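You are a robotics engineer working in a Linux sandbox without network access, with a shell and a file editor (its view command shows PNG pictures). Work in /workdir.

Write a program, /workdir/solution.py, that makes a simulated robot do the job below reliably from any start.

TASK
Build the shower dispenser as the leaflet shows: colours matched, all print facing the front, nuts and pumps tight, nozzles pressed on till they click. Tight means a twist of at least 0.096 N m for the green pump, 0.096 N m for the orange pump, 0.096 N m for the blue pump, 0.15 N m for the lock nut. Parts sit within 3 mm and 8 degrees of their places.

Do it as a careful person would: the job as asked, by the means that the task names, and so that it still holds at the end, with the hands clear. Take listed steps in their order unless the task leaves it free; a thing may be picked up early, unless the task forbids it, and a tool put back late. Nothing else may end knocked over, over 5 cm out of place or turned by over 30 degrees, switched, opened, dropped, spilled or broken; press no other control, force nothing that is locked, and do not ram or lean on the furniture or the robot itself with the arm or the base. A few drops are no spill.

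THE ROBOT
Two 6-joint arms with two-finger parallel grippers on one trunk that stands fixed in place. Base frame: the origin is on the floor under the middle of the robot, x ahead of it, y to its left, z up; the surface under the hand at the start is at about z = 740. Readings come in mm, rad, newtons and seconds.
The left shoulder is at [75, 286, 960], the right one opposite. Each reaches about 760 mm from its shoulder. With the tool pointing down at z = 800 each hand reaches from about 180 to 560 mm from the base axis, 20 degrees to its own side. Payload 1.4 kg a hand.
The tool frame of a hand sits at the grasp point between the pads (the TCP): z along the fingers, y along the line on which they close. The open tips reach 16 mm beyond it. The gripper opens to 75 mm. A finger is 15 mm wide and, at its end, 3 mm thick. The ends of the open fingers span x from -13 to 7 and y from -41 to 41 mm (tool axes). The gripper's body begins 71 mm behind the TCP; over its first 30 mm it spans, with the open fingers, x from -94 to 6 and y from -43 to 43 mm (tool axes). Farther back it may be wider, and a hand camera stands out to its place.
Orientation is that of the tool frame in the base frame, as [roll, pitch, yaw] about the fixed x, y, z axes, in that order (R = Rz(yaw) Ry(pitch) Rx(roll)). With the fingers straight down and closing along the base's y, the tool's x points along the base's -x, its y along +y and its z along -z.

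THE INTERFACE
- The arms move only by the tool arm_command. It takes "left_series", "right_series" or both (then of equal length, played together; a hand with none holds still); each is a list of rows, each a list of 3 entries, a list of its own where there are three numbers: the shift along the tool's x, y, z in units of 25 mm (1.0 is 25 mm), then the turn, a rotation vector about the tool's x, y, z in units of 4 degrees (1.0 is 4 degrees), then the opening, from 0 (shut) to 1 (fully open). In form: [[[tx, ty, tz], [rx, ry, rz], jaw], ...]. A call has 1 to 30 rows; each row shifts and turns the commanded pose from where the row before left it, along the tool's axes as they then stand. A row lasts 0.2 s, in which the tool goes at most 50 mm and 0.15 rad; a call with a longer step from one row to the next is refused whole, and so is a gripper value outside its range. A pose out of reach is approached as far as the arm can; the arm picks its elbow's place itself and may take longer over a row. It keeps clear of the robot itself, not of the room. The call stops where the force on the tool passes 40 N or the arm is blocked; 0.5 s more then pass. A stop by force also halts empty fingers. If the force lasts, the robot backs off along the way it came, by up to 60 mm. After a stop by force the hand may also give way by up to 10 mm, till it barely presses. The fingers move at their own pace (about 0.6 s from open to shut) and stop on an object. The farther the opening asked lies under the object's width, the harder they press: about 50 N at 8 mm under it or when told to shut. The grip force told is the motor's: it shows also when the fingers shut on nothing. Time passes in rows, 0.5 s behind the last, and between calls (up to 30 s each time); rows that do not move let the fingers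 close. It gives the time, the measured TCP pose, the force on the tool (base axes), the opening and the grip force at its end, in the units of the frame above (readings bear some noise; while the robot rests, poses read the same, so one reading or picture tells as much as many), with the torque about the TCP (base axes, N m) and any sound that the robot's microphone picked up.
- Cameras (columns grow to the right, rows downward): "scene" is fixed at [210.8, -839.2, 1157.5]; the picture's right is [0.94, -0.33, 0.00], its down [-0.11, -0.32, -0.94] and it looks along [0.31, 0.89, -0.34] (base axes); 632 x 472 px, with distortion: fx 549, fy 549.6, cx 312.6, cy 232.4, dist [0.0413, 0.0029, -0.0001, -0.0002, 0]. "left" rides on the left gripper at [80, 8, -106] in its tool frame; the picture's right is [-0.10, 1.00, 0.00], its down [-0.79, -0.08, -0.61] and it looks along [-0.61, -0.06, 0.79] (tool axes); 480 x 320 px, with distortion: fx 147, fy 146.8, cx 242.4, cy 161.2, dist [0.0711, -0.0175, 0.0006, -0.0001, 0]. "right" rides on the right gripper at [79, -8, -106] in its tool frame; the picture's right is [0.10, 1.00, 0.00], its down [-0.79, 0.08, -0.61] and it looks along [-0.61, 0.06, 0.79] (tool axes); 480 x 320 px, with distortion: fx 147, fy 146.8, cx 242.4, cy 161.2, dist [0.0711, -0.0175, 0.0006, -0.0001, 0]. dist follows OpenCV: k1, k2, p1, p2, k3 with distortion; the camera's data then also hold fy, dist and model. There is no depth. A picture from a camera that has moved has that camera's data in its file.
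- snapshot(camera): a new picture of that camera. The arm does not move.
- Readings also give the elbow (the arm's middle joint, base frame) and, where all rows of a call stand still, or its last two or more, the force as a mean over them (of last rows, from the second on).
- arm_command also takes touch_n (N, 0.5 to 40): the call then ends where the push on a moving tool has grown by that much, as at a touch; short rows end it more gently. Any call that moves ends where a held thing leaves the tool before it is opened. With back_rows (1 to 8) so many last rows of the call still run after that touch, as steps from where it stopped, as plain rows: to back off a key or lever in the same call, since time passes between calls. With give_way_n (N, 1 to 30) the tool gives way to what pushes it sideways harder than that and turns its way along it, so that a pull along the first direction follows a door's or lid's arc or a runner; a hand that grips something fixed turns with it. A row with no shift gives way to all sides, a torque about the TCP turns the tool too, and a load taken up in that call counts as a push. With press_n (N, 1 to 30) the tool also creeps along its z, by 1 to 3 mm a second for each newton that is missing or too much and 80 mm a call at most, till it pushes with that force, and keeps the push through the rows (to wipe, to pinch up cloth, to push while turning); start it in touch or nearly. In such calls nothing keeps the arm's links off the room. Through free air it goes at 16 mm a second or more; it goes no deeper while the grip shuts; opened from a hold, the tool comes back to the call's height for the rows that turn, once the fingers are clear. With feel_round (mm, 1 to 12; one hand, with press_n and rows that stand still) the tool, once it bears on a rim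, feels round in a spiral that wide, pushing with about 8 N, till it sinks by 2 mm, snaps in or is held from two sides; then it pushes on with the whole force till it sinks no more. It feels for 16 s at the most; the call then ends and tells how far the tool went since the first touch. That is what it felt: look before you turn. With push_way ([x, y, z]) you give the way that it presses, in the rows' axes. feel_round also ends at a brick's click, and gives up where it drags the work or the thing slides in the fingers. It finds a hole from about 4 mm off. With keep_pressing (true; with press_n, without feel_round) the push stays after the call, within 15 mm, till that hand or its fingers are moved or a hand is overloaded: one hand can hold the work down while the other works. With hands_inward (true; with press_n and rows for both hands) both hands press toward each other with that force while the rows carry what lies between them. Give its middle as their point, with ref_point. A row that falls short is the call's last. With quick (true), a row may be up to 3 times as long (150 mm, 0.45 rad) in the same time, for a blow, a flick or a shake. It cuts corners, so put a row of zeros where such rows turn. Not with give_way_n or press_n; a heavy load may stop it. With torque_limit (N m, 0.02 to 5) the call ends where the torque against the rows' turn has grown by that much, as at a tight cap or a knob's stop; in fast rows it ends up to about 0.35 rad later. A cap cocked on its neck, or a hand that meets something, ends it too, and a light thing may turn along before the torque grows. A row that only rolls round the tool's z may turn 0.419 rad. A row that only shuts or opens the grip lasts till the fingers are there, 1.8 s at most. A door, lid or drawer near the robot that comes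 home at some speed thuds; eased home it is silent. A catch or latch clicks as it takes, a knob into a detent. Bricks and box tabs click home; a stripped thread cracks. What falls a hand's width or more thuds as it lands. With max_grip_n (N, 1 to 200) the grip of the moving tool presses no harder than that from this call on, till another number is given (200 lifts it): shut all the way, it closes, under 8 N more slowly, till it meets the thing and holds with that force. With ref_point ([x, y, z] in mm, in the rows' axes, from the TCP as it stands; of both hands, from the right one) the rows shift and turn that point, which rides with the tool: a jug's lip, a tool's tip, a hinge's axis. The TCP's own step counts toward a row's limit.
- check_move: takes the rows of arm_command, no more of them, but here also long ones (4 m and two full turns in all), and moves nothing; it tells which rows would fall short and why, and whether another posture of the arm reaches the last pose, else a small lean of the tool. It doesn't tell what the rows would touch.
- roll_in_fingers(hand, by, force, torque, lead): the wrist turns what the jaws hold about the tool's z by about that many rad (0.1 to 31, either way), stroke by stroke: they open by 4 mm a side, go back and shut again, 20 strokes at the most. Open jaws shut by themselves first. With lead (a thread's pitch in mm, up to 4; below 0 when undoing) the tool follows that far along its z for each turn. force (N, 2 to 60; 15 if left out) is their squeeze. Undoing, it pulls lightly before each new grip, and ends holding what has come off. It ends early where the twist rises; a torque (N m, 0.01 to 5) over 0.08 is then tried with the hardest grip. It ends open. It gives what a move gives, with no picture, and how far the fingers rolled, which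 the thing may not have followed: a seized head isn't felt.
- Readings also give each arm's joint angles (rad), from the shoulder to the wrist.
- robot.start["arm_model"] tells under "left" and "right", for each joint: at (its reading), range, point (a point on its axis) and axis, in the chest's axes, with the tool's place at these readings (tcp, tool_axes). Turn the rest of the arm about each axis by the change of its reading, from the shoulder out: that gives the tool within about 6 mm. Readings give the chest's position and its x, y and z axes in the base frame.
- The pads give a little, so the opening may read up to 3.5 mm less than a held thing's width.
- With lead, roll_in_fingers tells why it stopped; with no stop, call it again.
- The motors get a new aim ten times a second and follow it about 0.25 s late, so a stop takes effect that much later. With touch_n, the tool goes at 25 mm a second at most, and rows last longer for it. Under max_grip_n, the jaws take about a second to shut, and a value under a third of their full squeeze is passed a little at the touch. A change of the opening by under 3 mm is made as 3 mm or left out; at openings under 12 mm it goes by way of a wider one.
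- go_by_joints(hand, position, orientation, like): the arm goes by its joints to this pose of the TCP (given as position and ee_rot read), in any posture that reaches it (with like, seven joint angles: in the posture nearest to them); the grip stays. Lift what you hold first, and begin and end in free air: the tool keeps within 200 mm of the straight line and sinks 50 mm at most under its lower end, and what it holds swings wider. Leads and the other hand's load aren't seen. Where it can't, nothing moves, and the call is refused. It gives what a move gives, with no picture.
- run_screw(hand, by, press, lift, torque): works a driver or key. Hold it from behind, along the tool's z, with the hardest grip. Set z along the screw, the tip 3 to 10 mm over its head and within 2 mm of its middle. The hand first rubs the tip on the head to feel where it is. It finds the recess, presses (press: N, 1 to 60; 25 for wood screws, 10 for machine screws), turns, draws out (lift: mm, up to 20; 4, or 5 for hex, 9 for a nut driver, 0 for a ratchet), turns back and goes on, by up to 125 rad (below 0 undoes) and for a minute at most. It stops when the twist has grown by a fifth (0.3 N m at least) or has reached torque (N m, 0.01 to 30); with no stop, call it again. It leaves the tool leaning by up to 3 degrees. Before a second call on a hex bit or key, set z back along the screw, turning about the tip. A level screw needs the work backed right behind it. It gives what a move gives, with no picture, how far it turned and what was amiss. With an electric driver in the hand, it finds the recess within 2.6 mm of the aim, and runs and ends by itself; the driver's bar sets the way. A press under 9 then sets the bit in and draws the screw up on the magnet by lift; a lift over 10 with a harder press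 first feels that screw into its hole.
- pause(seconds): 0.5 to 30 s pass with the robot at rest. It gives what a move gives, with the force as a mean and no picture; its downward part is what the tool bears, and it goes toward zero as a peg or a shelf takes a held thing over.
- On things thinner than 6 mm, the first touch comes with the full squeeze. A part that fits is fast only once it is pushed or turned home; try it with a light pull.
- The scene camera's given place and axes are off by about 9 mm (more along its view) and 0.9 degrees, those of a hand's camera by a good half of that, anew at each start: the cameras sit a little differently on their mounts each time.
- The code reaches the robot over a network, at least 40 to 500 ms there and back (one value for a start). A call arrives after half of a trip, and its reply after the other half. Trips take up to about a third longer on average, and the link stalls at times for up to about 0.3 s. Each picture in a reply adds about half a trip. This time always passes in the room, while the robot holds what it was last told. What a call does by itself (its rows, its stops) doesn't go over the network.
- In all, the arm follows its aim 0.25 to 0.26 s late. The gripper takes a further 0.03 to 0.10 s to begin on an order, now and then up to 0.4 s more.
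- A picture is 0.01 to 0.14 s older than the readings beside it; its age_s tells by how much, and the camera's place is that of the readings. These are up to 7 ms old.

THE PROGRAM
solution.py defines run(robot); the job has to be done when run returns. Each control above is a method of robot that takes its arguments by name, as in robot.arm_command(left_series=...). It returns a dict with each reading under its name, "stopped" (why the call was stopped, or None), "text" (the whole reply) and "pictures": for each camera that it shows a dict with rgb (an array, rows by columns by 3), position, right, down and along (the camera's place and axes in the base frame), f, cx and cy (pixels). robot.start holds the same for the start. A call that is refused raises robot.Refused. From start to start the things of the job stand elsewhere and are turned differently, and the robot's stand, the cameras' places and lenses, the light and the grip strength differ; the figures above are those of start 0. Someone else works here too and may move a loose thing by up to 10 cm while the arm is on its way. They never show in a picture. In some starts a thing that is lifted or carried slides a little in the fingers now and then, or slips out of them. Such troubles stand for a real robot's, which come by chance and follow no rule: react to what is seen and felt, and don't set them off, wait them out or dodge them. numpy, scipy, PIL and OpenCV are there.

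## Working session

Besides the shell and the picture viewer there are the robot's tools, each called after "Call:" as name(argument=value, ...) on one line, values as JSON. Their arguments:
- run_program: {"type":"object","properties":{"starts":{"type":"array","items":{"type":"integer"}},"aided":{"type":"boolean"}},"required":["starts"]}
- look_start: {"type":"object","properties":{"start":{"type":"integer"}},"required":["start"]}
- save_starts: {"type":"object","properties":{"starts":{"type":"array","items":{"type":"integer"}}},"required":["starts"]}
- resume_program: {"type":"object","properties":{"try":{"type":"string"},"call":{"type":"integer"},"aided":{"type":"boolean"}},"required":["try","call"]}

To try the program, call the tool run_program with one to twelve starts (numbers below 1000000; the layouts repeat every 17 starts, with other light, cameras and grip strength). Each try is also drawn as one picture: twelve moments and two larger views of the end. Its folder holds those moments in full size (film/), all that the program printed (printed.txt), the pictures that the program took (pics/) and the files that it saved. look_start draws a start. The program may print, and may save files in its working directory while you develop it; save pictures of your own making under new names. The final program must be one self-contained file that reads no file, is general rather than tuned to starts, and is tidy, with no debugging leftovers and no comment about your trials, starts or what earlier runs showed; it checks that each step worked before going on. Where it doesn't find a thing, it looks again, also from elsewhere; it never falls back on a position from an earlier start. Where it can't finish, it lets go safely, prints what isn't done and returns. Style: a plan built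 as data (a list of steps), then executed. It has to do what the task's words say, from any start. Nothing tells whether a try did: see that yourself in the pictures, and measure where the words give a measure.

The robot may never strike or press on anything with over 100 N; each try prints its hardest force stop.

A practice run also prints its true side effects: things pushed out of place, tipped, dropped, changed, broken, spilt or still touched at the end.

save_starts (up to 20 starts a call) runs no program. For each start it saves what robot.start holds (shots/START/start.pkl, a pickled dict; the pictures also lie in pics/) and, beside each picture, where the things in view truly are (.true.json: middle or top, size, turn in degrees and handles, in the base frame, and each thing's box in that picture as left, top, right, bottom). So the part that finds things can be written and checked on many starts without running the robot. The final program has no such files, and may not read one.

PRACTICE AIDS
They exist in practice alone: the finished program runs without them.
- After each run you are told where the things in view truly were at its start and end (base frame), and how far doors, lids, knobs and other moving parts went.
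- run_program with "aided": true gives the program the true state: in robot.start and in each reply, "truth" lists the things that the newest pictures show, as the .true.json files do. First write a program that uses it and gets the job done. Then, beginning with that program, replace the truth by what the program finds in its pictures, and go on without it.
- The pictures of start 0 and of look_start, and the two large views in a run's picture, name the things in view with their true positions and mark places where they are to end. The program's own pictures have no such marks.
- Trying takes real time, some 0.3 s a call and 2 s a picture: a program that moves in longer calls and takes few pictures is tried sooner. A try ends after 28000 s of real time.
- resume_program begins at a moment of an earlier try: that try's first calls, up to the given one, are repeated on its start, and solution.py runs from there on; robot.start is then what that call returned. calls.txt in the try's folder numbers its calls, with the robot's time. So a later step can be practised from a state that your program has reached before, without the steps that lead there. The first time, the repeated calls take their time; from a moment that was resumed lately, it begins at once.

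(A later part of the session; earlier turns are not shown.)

```bash
cd /workdir && cat src/f_picture.py src/g_map.py
```

```text
# ---------------------------------------------------------------- pictures

HUES = {"table": (0.14, -0.33), "grey": (0.05, -0.13), "wood": (0.31, -0.56),
        "green": (-0.42, -0.54), "orange": (0.56, -0.92), "blue": (-0.33, 0.27)}
SHADES = np.array([(1.13, 1, 0.72), (1.02, 1, 0.92), (1.02, 1, 0.92), (1, 1, 1), (1.45, 1, 0.52),
                   (0.5, 1, 0.5), (2.1, 1, 0.28), (0.55, 1, 1.6)])
COARSE = 3


def hue_of(rgb):
    logs = np.log(cv2.GaussianBlur(rgb.astype(np.float32), (0, 0), 0.6) + 2)
    return logs[..., ::2] - logs[..., 1:2]


def table_tint(rgb):
    """The gains that give the table its usual hue in this camera."""
    hues, mode = hue_of(rgb).reshape(-1, 2), np.array(HUES["table"])
    for radius in (0.2, 0.12, 0.08, 0.05, 0.05):
        mode = np.median(hues[norm(hues - mode) < radius], 0)
    return np.exp(np.insert(HUES["table"] - mode, 1, 0)).astype(np.float32)


def contrast(first, second):
    """Colour weights that rise from one paint to the other, or zeros where the sign is open."""
    if "black" in (first, second):
        return np.full(3, ((first == "black") - (second == "black")) / 3)
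    if first == second or not {first, second} & set(COLOURS):
        return np.zeros(3)
    return unit(unit(SHADES[PAINTS.index(second)]) - unit(SHADES[PAINTS.index(first)]))


CONTRASTS = np.array([[contrast(first, second) for second in PAINTS] for first in PAINTS])


def sample(image, pixels, mode=cv2.INTER_LINEAR, **options):
    count, width = pixels.size // 2, 1024
    flat = np.zeros((count + width - count % width, 2), np.float32)
    flat[:count] = pixels.reshape(-1, 2)
    values = cv2.remap(image, flat.reshape(-1, width, 2), None, mode, **options)
    return values.reshape(-1, *image.shape[2:])[:count].reshape(pixels.shape[:-1] + image.shape[2:])


class Picture:
    """One picture of a hand's camera, with its lens and the arm's posture at that moment."""

    def __init__(self, data, arm):
        self.arm, self.hand = arm, hand_shape(arm.side, arm.opening)
        self.q = joints_for(arm.root, camera_pose(data) @ inverse(arm.mount))
        self.raw = np.asarray(data["rgb"], np.uint8)
        self.size = np.array(self.raw.shape[1::-1])
        self.focal = np.array([data["f"], data.get("fy", data["f"])])
        self.centre = np.array([data["cx"], data["cy"]])
        self.dist = np.asarray(data.get("dist", np.zeros(5)), float)
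        self.likeness = self.sort_paints(self.raw * arm.tint)
        self.place()

    def place(self):
        self.pose, self.tool = self.arm.camera_at(self.q), self.arm.tool_at(self.q)

    def sort_paints(self, rgb):
        """For each paint, how much each pixel looks like it, from -100 to 100."""
        hues = hue_of(rgb)
        gaps = {name: norm(hues - np.float32(hue)) for name, hue in HUES.items()}
        lead = {name: (np.min([gaps[other] for other in gaps if other != name], 0) - gaps[name]) / 0.08
                for name in gaps}
        lead["orange"] = np.minimum(-0.58 - hues[..., 1], hues[..., 0] - 0.25) / 0.08
        level = np.median(rgb[..., 1][lead["table"] > 0.5]) if (lead["table"] > 0.5).any() else 170
        light = rgb.max(-1) / level
        for colour in (*COLOURS, "wood"):
            lead[colour] = np.minimum(lead[colour], (light - 0.1) / 0.08)
        lead["black"] = (0.42 - light) / 0.15
        lead["grey"] = np.maximum(lead["grey"], (0.15 - light) / 0.08)
        self.gain = self.arm.tint * np.float32(170 / level)
        return {name: (100 * np.clip(value, -1, 1)).astype(np.int8) for name, value in lead.items()}

    def distort(self, flat):
        k1, k2, p1, p2, k3 = self.dist
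        x, y = flat[..., 0], flat[..., 1]
        r2 = x * x + y * y
        held = np.minimum(r2, 4.0)
        radial = 1 + held * (k1 + held * (k2 + held * k3))
        return np.stack([x * radial + 2 * p1 * x * y + p2 * (r2 + 2 * x * x),
                         y * radial + p1 * (r2 + 2 * y * y) + 2 * p2 * x * y], -1)

    def pixels(self, points):
        local = (points - self.pose[:3, 3]) @ self.pose[:3, :3]
        flat = local[..., :2] / np.maximum(local[..., 2:], 1.0)
        flat /= np.maximum(norm(flat)[..., None] / 6, 1)
        return self.distort(flat) * self.focal + self.centre

    def rays(self, pixels):
        flat = seen = (pixels - self.centre) / self.focal
        for _ in range(6):
            flat = flat + seen - self.distort(flat)
        return unit(np.concatenate([flat, np.ones_like(flat[..., :1])], -1)) @ self.pose[:3, :3].T

    def shows(self, pixels, margin=4):
        return ((pixels >= margin) & (pixels <= self.size - 1 - margin)).all(-1)

    def cast(self, pixels, things):
        """What the hand and these things put at these pixels: distance, paint, and whether it is the hand."""
        rays = self.rays(pixels).reshape(-1, 3)
        depth, paint, hand = np.full(len(rays), 5000.0), np.zeros(len(rays), int), np.zeros(len(rays), bool)
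        for shape, pose in [(thing.kind, thing.pose) for thing in things] + [(self.hand, self.tool)]:
            far, painted = shape.cast(apply(inverse(pose), self.pose[:3, 3]), rays @ pose[:3, :3])
            nearer = far < depth
            depth[nearer], paint[nearer], hand[nearer] = far[nearer], painted[nearer], shape is self.hand
        return [value.reshape(pixels.shape[:-1]) for value in (depth, paint, hand)]

    def edge_offsets(self, pixels, normals, contrasts, ridges, reach):
        """Along each normal: where the picture has a line of the kind expected, and how clear it is."""
        steps = np.arange(-np.ceil(3 * reach) - 2.5, np.ceil(3 * reach) + 2.6, 0.5)
        line, along = pixels[:, None] + normals[:, None] * steps[:, None], normals[:, None, ::-1] * [1, -1]
        rgb = self.raw * self.gain
        profile = sum(sample(rgb, line + k * along, borderMode=cv2.BORDER_REPLICATE) for k in (-1, 0, 1)) / 3
        rise = profile[:, 5:-3] - profile[:, 3:-5]
        answer = np.where(contrasts.any(1)[:, None], (rise * contrasts[:, None]).sum(-1), 0.4 * norm(rise))
        answer[ridges] = 0.5 * (profile[:, 4:-4] - (profile[:, 8:] + profile[:, :-8]) / 2)[ridges].mean(-1)
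        before, here, after, steps = answer[:, :-2], answer[:, 1:-1], answer[:, 2:], steps[5:-5]
        merit = ((here >= before) & (here > after)) * np.maximum(here, 0) * np.exp(-(steps / reach) ** 2 / 2)
        best = np.arange(len(pixels)), merit.argmax(1)
        bend = np.minimum(before[best] - 2 * here[best] + after[best], -1e-6)
        offsets = steps[best[1]] + np.clip(0.25 * (before[best] - after[best]) / bend, -0.25, 0.25)
        return offsets, (merit[best] > 0) * here[best] ** 2 / (here[best] ** 2 + 12)


class Backdrop:
    """A picture together with what the hand and the known things hide or explain in it."""

    def __init__(self, picture, things):
        self.picture = picture
        cells = grid(*[np.arange(COARSE // 2, size + COARSE, COARSE) for size in picture.size[::-1]])[:, ::-1]
        depth, paint, _ = picture.cast(cells.reshape(-1, len(np.unique(cells[:, 0])), 2), things)
        self.depth, self.paint = cv2.erode(depth.astype(np.float32), np.ones((3, 3))), paint
        self.maps = {}

    def enlarged(self, coarse):
        width, height = self.picture.size
        return coarse.repeat(COARSE, 0).repeat(COARSE, 1)[:height, :width]

    def open_map(self, paint):
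        """A paint's likeness, with zeros where a known thing has that paint."""
        if paint not in self.maps:
            alike = [PAINTS.index(name) for name in (("steel", "white", "black") if paint == "grey" else [paint])]
            taken = cv2.dilate(np.isin(self.paint, alike).astype(np.uint8), np.ones((3, 3)))
            likeness = self.picture.likeness[paint]
            if paint == "orange":
                wooden = self.enlarged(self.paint == PAINTS.index("wood"))
                likeness = np.where(wooden, np.minimum(likeness, -self.picture.likeness["wood"]), likeness)
            self.maps[paint] = (likeness * self.enlarged(taken == 0)).astype(np.int16)
        return self.maps[paint]

    def evidence(self, kind, poses):
        """For each pose: how well the marks' outlines agree with the picture, and how much of them is in view."""
        total, eyes = np.zeros((2, len(poses))), apply(inverse(poses), self.picture.pose[:3, 3])
        for mark in kind.marks:
            facing = mark.faces @ eyes.T > (mark.faces * mark.points).sum(-1)[..., None]
            point, pose = np.nonzero(facing[0] != facing[1])
            placed = np.einsum("nij,...nj->...ni", poses[pose, :3, :3], mark.probes[:, :, point], optimize=True)
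            pixels = self.picture.pixels((placed + poses[pose, :3, 3]).astype(np.float32))
            distance = norm(eyes[pose] - mark.points[point])
            free = sample(self.depth, pixels / COARSE - 0.33, mode=cv2.INTER_NEAREST) > distance - 12
            inside, outside = sample(self.open_map(mark.paint), pixels) * free / 100
            seen = (inside != 0) & (outside != 0)
            weights = mark.lengths[point] * np.minimum(1, 250 / distance) * mark.share
            weights /= np.bincount(pose, mark.lengths[point], len(poses))[pose]
            for row, values in zip(total, (seen * (inside - outside) / 2, seen)):
                row += np.bincount(pose, weights * values.mean(0), len(poses))
        return total


# ---------------------------------------------------------------- the map

RESTING = np.array([8, 8, 0.2, 0.002, 0.002, 0.15])
LOOSE = np.array([8, 8, 6, 0.2, 0.2, 0.2])
MODEL_ERROR = np.diag(np.array([0.2, 0.2, 0.2, 0.002, 0.002, 0.002]) ** 2)
HALO = 0.3      # pixels by which all outlines of a thing may seem too wide or too narrow
Edges = namedtuple("Edges", "points ways weights contrasts ridges outward")


class Map:
    """Where the things are and how the arms truly lie, estimated together in one Kalman filter."""

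    def __init__(self, start):
        self.arms = [Arm(name, start, k * ARM_SPREAD.size) for k, name in enumerate(("left", "right"))]
        self.things = make_things(2 * ARM_SPREAD.size)
        self.spread = np.diag(np.r_[np.tile(ARM_SPREAD.ravel(), 2), np.ones(6 * len(self.things))] ** 2)
        self.random = np.random.default_rng(0)

    def known(self, *without):
        return [thing for thing in self.things.values() if thing.known and thing not in without]

    def put(self, thing, pose, spread, parent=None):
        """Takes the thing to be at this pose, to within this spread in its parent's axes."""
        thing.parent, thing.known = parent, True
        thing.local = pose if parent is None else inverse(parent.pose) @ pose
        self.spread[thing.slot, :] = self.spread[:, thing.slot] = 0
        self.loosen(thing, spread)

    def loosen(self, thing, spread):
        self.spread[thing.slot, thing.slot] += np.square(spread)

    def effects(self, node):
        """How each unknown shifts and turns a thing or a tool, about the room's origin."""
        matrix = np.zeros((6, len(self.spread)))
        if isinstance(node, Arm):
            matrix[:, node.slot] = node.effects(node.tool_at, node.q)
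        elif node is not None:
            axes = np.eye(3) if node.parent is None else node.parent.pose[:3, :3]
            matrix = self.effects(node.parent)
            matrix[:, node.slot] = lever(-node.pose[:3, 3]) @ np.kron(np.eye(2), axes)
        return matrix

    def absorb(self, change):
        for arm in self.arms:
            arm.errors = arm.errors + change[arm.slot].reshape(ARM_SPREAD.shape)
        for thing in self.known():
            thing.local = nudged(thing.local, change[thing.slot])

    def enter(self, picture):
        """Forgets what held only for the posture of this arm's last picture."""
        arm = picture.arm
        keep, slot = np.exp(-norm(picture.q - arm.last_look) / 0.7), arm.slot.reshape(-1, 6)[WOBBLE]
        arm.last_look = picture.q
        arm.errors[WOBBLE] *= keep
        self.spread[slot, :] *= keep
        self.spread[:, slot] *= keep
        self.spread[slot, slot] += (1 - keep ** 2) * ARM_SPREAD[WOBBLE] ** 2
        picture.place()

    # ------------------------------------------------------------ searching by paint

    def best_pose(self, kind, backdrops, poses, jitter):
        """The pose that agrees best with the pictures, starting from these; and its score, at most 1."""
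        for scale in (0.5, 0.3, 0.17, 0.1, 0):
            agreement, seen = np.sum([backdrop.evidence(kind, poses) for backdrop in backdrops], 0)
            scores = agreement / (seen + 0.2 * np.sqrt(len(backdrops)))
            order = np.argsort(-scores)[:12]
            best = poses[order[0]], scores[order[0]]
            steps = scale * self.random.standard_normal((25, len(order), 6)) @ jitter
            steps[0] = 0
            centred = poses[order] @ frame(kind.middle)
            poses = (nudged(centred, steps) @ frame(-kind.middle)).reshape(-1, 4, 4)
        return best

    def search(self, thing, backdrops, rest_):
        """Looks all over the pictures for the thing in one of its ways of resting."""
        mark, spots = thing.kind.marks[0], [np.zeros((0, 3))]
        centre = apply(rest_, mark.centre)
        for backdrop in backdrops:
            rays = backdrop.picture.rays(np.argwhere(backdrop.open_map(mark.paint)[::2, ::2] > 50)[:, ::-1] * 2.0)
            eye, rays = backdrop.picture.pose[:3, 3], rays[rays[:, 2] < -0.1]
            points = eye + rays * (centre[2] - eye[2]) / rays[:, 2:]
            spots.append(points[(np.abs(points[:, :2] - [550, 0]) < [400, 680]).all(1)])
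        cells, votes = np.unique((np.vstack(spots) / 8).round() * 8 * [1, 1, 0], axis=0, return_counts=True)
        if not len(cells):
            return None, 0
        count = int(np.clip(12 * len(cells), 200, 2500))
        chosen = cells[self.random.choice(len(cells), count, p=np.sqrt(votes) / np.sqrt(votes).sum())]
        poses = frame(chosen, about(Z, self.random.uniform(0, 2 * np.pi, count))) @ frame(-centre * [1, 1, 0]) @ rest_
        size = thing.kind.radius
        return self.best_pose(thing.kind, backdrops, poses, np.diag([8 + size / 5, 8 + size / 5, 0, 0, 0, 0.6]))

    # ------------------------------------------------------------ measuring by edges

    def edge_points(self, picture, thing):
        """Points along those lines of the thing that show in the picture."""
        pose, eye = thing.pose, picture.pose[:3, 3]
        start, end, styles = thing.kind.lines(apply(inverse(pose), eye))
        lengths = np.minimum(norm(picture.pixels(apply(pose, start)) - picture.pixels(apply(pose, end))), 300) / 2.5
        counts = np.maximum(lengths.round(), 1).astype(int)
        points, line = subdivide(start, end, counts)
        ways, styles, weights = unit(end - start)[line], styles[line], np.minimum(lengths / counts, 1)[line]
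        pixels, normals, _ = self.edge_geometry(picture, pose, points, ways)
        probes = pixels + normals * np.array([0, -0.7, 0.7, -2.5, 2.5])[:, None, None]
        depth, paint, hand = picture.cast(np.clip(probes, -50, picture.size + 50), self.known())
        keep = picture.shows(pixels) & (depth[0] > norm(apply(pose, points) - eye) - 0.8)
        keep &= (hand[1:3] == hand[3:]).all(0)
        keep &= (paint[1] != paint[2]) | (styles != Shape.EDGE) | (paint[1] == PAINTS.index("steel"))
        outward = np.sign(depth[2] - depth[1]) * (np.abs(depth[2] - depth[1]) > 8) * (styles == Shape.EDGE)
        values = points, ways, weights, CONTRASTS[paint[1], paint[2]], styles == Shape.RIDGE, outward
        return Edges(*[value[keep] for value in values])

    @staticmethod
    def edge_geometry(picture, pose, points, ways):
        """Pixels and normals of edge points, and how a step of the thing moves them along the normals."""
        placed = apply(pose, points)
        pixels = picture.pixels(placed)
        slopes = (picture.pixels(placed + 0.01 * np.eye(3)[:, None]) - pixels) / 0.01
        normals = unit(np.einsum("kna,nk->na", slopes, ways @ pose[:3, :3].T))[:, ::-1] * [1, -1]
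        pull = np.einsum("kna,na->nk", slopes, normals)
        return pixels, normals, np.c_[pull, np.cross(placed - pose[:3, 3], pull)]

    def fit(self, picture, thing, prior):
        """Moves the thing onto its edges in the picture; gives the fit's quality and its normal equations."""
        expected = thing.pose
        to_local = np.eye(4) if thing.parent is None else inverse(thing.parent.pose)
        edges = self.edge_points(picture, thing)
        if edges.weights.sum() < 6:
            return None
        slopes = self.edge_geometry(picture, expected, edges.points, edges.ways)[2]
        doubt = np.sqrt(((slopes @ prior) * slopes).sum(1).mean())
        if doubt > 2:
            at_middle = lever(thing.middle - expected[:3, 3])
            jitter = 1.3 * np.linalg.cholesky(at_middle @ prior @ at_middle.T + 1e-9 * np.eye(6)).T
            steps = self.random.standard_normal((int(min(40 * doubt ** 2, 1200)), 6)) @ jitter
            poses = nudged(expected @ frame(thing.kind.middle), steps) @ frame(-thing.kind.middle)
            backdrop = Backdrop(picture, self.known(thing))
            thing.local = to_local @ self.best_pose(thing.kind, [backdrop], poses, jitter)[0]
        prior = np.pad(prior, (0, 1)) + np.diag([0] * 6 + [HALO ** 2])
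        for k, reach in enumerate([3, 3, 2, 2, 1.3, 1.3, 0.9, 0.9][0 if doubt > 2 else 3 if doubt > 0.9 else 5:]):
            if doubt > 0.9 and k % 2 == (doubt <= 2):
                edges = self.edge_points(picture, thing)
                if edges.weights.sum() < 6:
                    return None
            pixels, normals, slopes = self.edge_geometry(picture, thing.pose, edges.points, edges.ways)
            offsets, clarity = picture.edge_offsets(pixels, normals, edges.contrasts, edges.ridges, reach)
            slopes, step = np.c_[slopes, edges.outward], np.r_[step_between(expected, thing.pose), 0]
            offsets += slopes @ step
            trust = clarity * edges.weights / np.sqrt(1 + edges.weights.sum() / 60) / (0.55 * reach) ** 2
            for _ in range(4):
                weighted = slopes.T * trust / (1 + ((offsets - slopes @ step) / (0.8 * reach)) ** 2) ** 2
                information, pull = weighted @ slopes, weighted @ offsets
                step = np.linalg.solve(np.eye(7) + prior @ information, prior @ pull)
            thing.local = to_local @ nudged(expected, step[:6])
        self.halo = step[6]
        quality = (clarity * edges.weights) @ (np.abs(offsets - slopes @ step) < 0.8) / edges.weights.sum()
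        shared = information[:6, 6] / (information[6, 6] + HALO ** -2)
        return quality, edges.weights.sum(), information[:6, :6] - np.outer(shared, information[6, :6]), pull[:6] - shared * pull[6]

    def measure(self, picture, thing, least=0.42):
        """Corrects the map by the thing's edges. Gives the fit's quality, or None if too little is in view."""
        if not len(thing.kind.edges) or not picture.shows(picture.pixels(thing.middle), -100):
            return None
        link = self.effects(thing)
        link[:, picture.arm.slot] -= picture.arm.effects(picture.arm.camera_at, picture.q)
        link = lever(thing.pose[:3, 3]) @ link
        prior, before = link @ self.spread @ link.T, thing.local
        result = self.fit(picture, thing, prior + MODEL_ERROR)
        thing.local = before
        if result is None:
            return None
        quality, count, information, pull = result
        damping = np.linalg.inv(np.eye(6) + information @ (prior + MODEL_ERROR))
        surprise = (damping @ pull) @ (prior + MODEL_ERROR) @ (damping @ pull)
        self.last_fit = quality, count, surprise, self.halo
        if quality >= least and surprise < 40:
            gain = self.spread @ link.T @ damping
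            self.spread -= gain @ information @ link @ self.spread
            self.spread = (self.spread + self.spread.T) / 2
            self.absorb(gain @ pull)
            picture.place()
            return quality
        return 0.0

    def take_in(self, picture, *wanted):
        """Measures the known things in a picture, these first; gives the quality of each one's fit."""
        self.enter(picture)
        others = sorted(self.known(*wanted), key=lambda thing: -len(thing.kind.marks) * thing.kind.radius)
        fits = {thing: self.measure(picture, thing, 0.45 if thing in wanted else 0.6) for thing in [*wanted, *others]}
        for thing in fits:
            if fits[thing] and thing.name.endswith("flask"):
                self.read_label(picture, thing)
        return fits

    def read_label(self, picture, flask):
        """Counts pale spots on the flask's sides, and turns its frame so that the label is on the front."""
        patch = np.insert(grid(np.linspace(-13, 13, 5), np.linspace(40, 80, 7)), 1, -23, axis=1)
        sides = flask.pose @ spun(Z, [0, 90, 180, 270])
        points = apply(sides, patch)
        pixels, to_eye = picture.pixels(points), picture.pose[:3, 3] - points
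        seen = picture.shows(pixels) & (picture.cast(pixels, self.known())[0] > norm(to_eye) - 2)
        seen &= (unit(to_eye) * -sides[:, None, :3, 1]).sum(-1) > 0.3
        pale = sample(picture.likeness[flask.name.split()[0]].astype(np.int16), pixels) < 0
        flask.paleness += np.c_[(pale & seen).sum(1), seen.sum(1)]
        best = np.argmax((flask.paleness[:, 0] + 3) / (flask.paleness[:, 1] + 10))
        flask.local, flask.paleness = flask.local @ spun(Z, 90 * best), np.roll(flask.paleness, -best, 0)

    def find(self, thing, pictures, least=0.3, rests=None):
        """Searches the pictures for a thing and checks it by its edges; says whether it is known now."""
        thing.known = False
        for picture in pictures:
            picture.place()
        backdrops = [Backdrop(picture, self.known()) for picture in pictures]
        for k, rest_ in enumerate(thing.kind.rests[:rests]):
            pose, score = self.search(thing, backdrops, rest_)
            self.last_score = score
            if score < least:
                continue
            self.put(thing, pose, LOOSE if k else RESTING if len(pictures) > 1 else RESTING * [3, 3, 1, 1, 1, 1])
            fits = []
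            for picture in sorted(pictures, key=lambda picture: norm(picture.pose[:3, 3] - thing.middle)):
                self.enter(picture)
                fits.append(self.measure(picture, thing, 0.55))
            fits = [fit for fit in fits if fit is not None]
            self.last_fits = fits
            if not len(thing.kind.edges) or (fits and np.mean(np.array(fits) > 0) >= 0.4):
                return True
            thing.known = False
        return False
```

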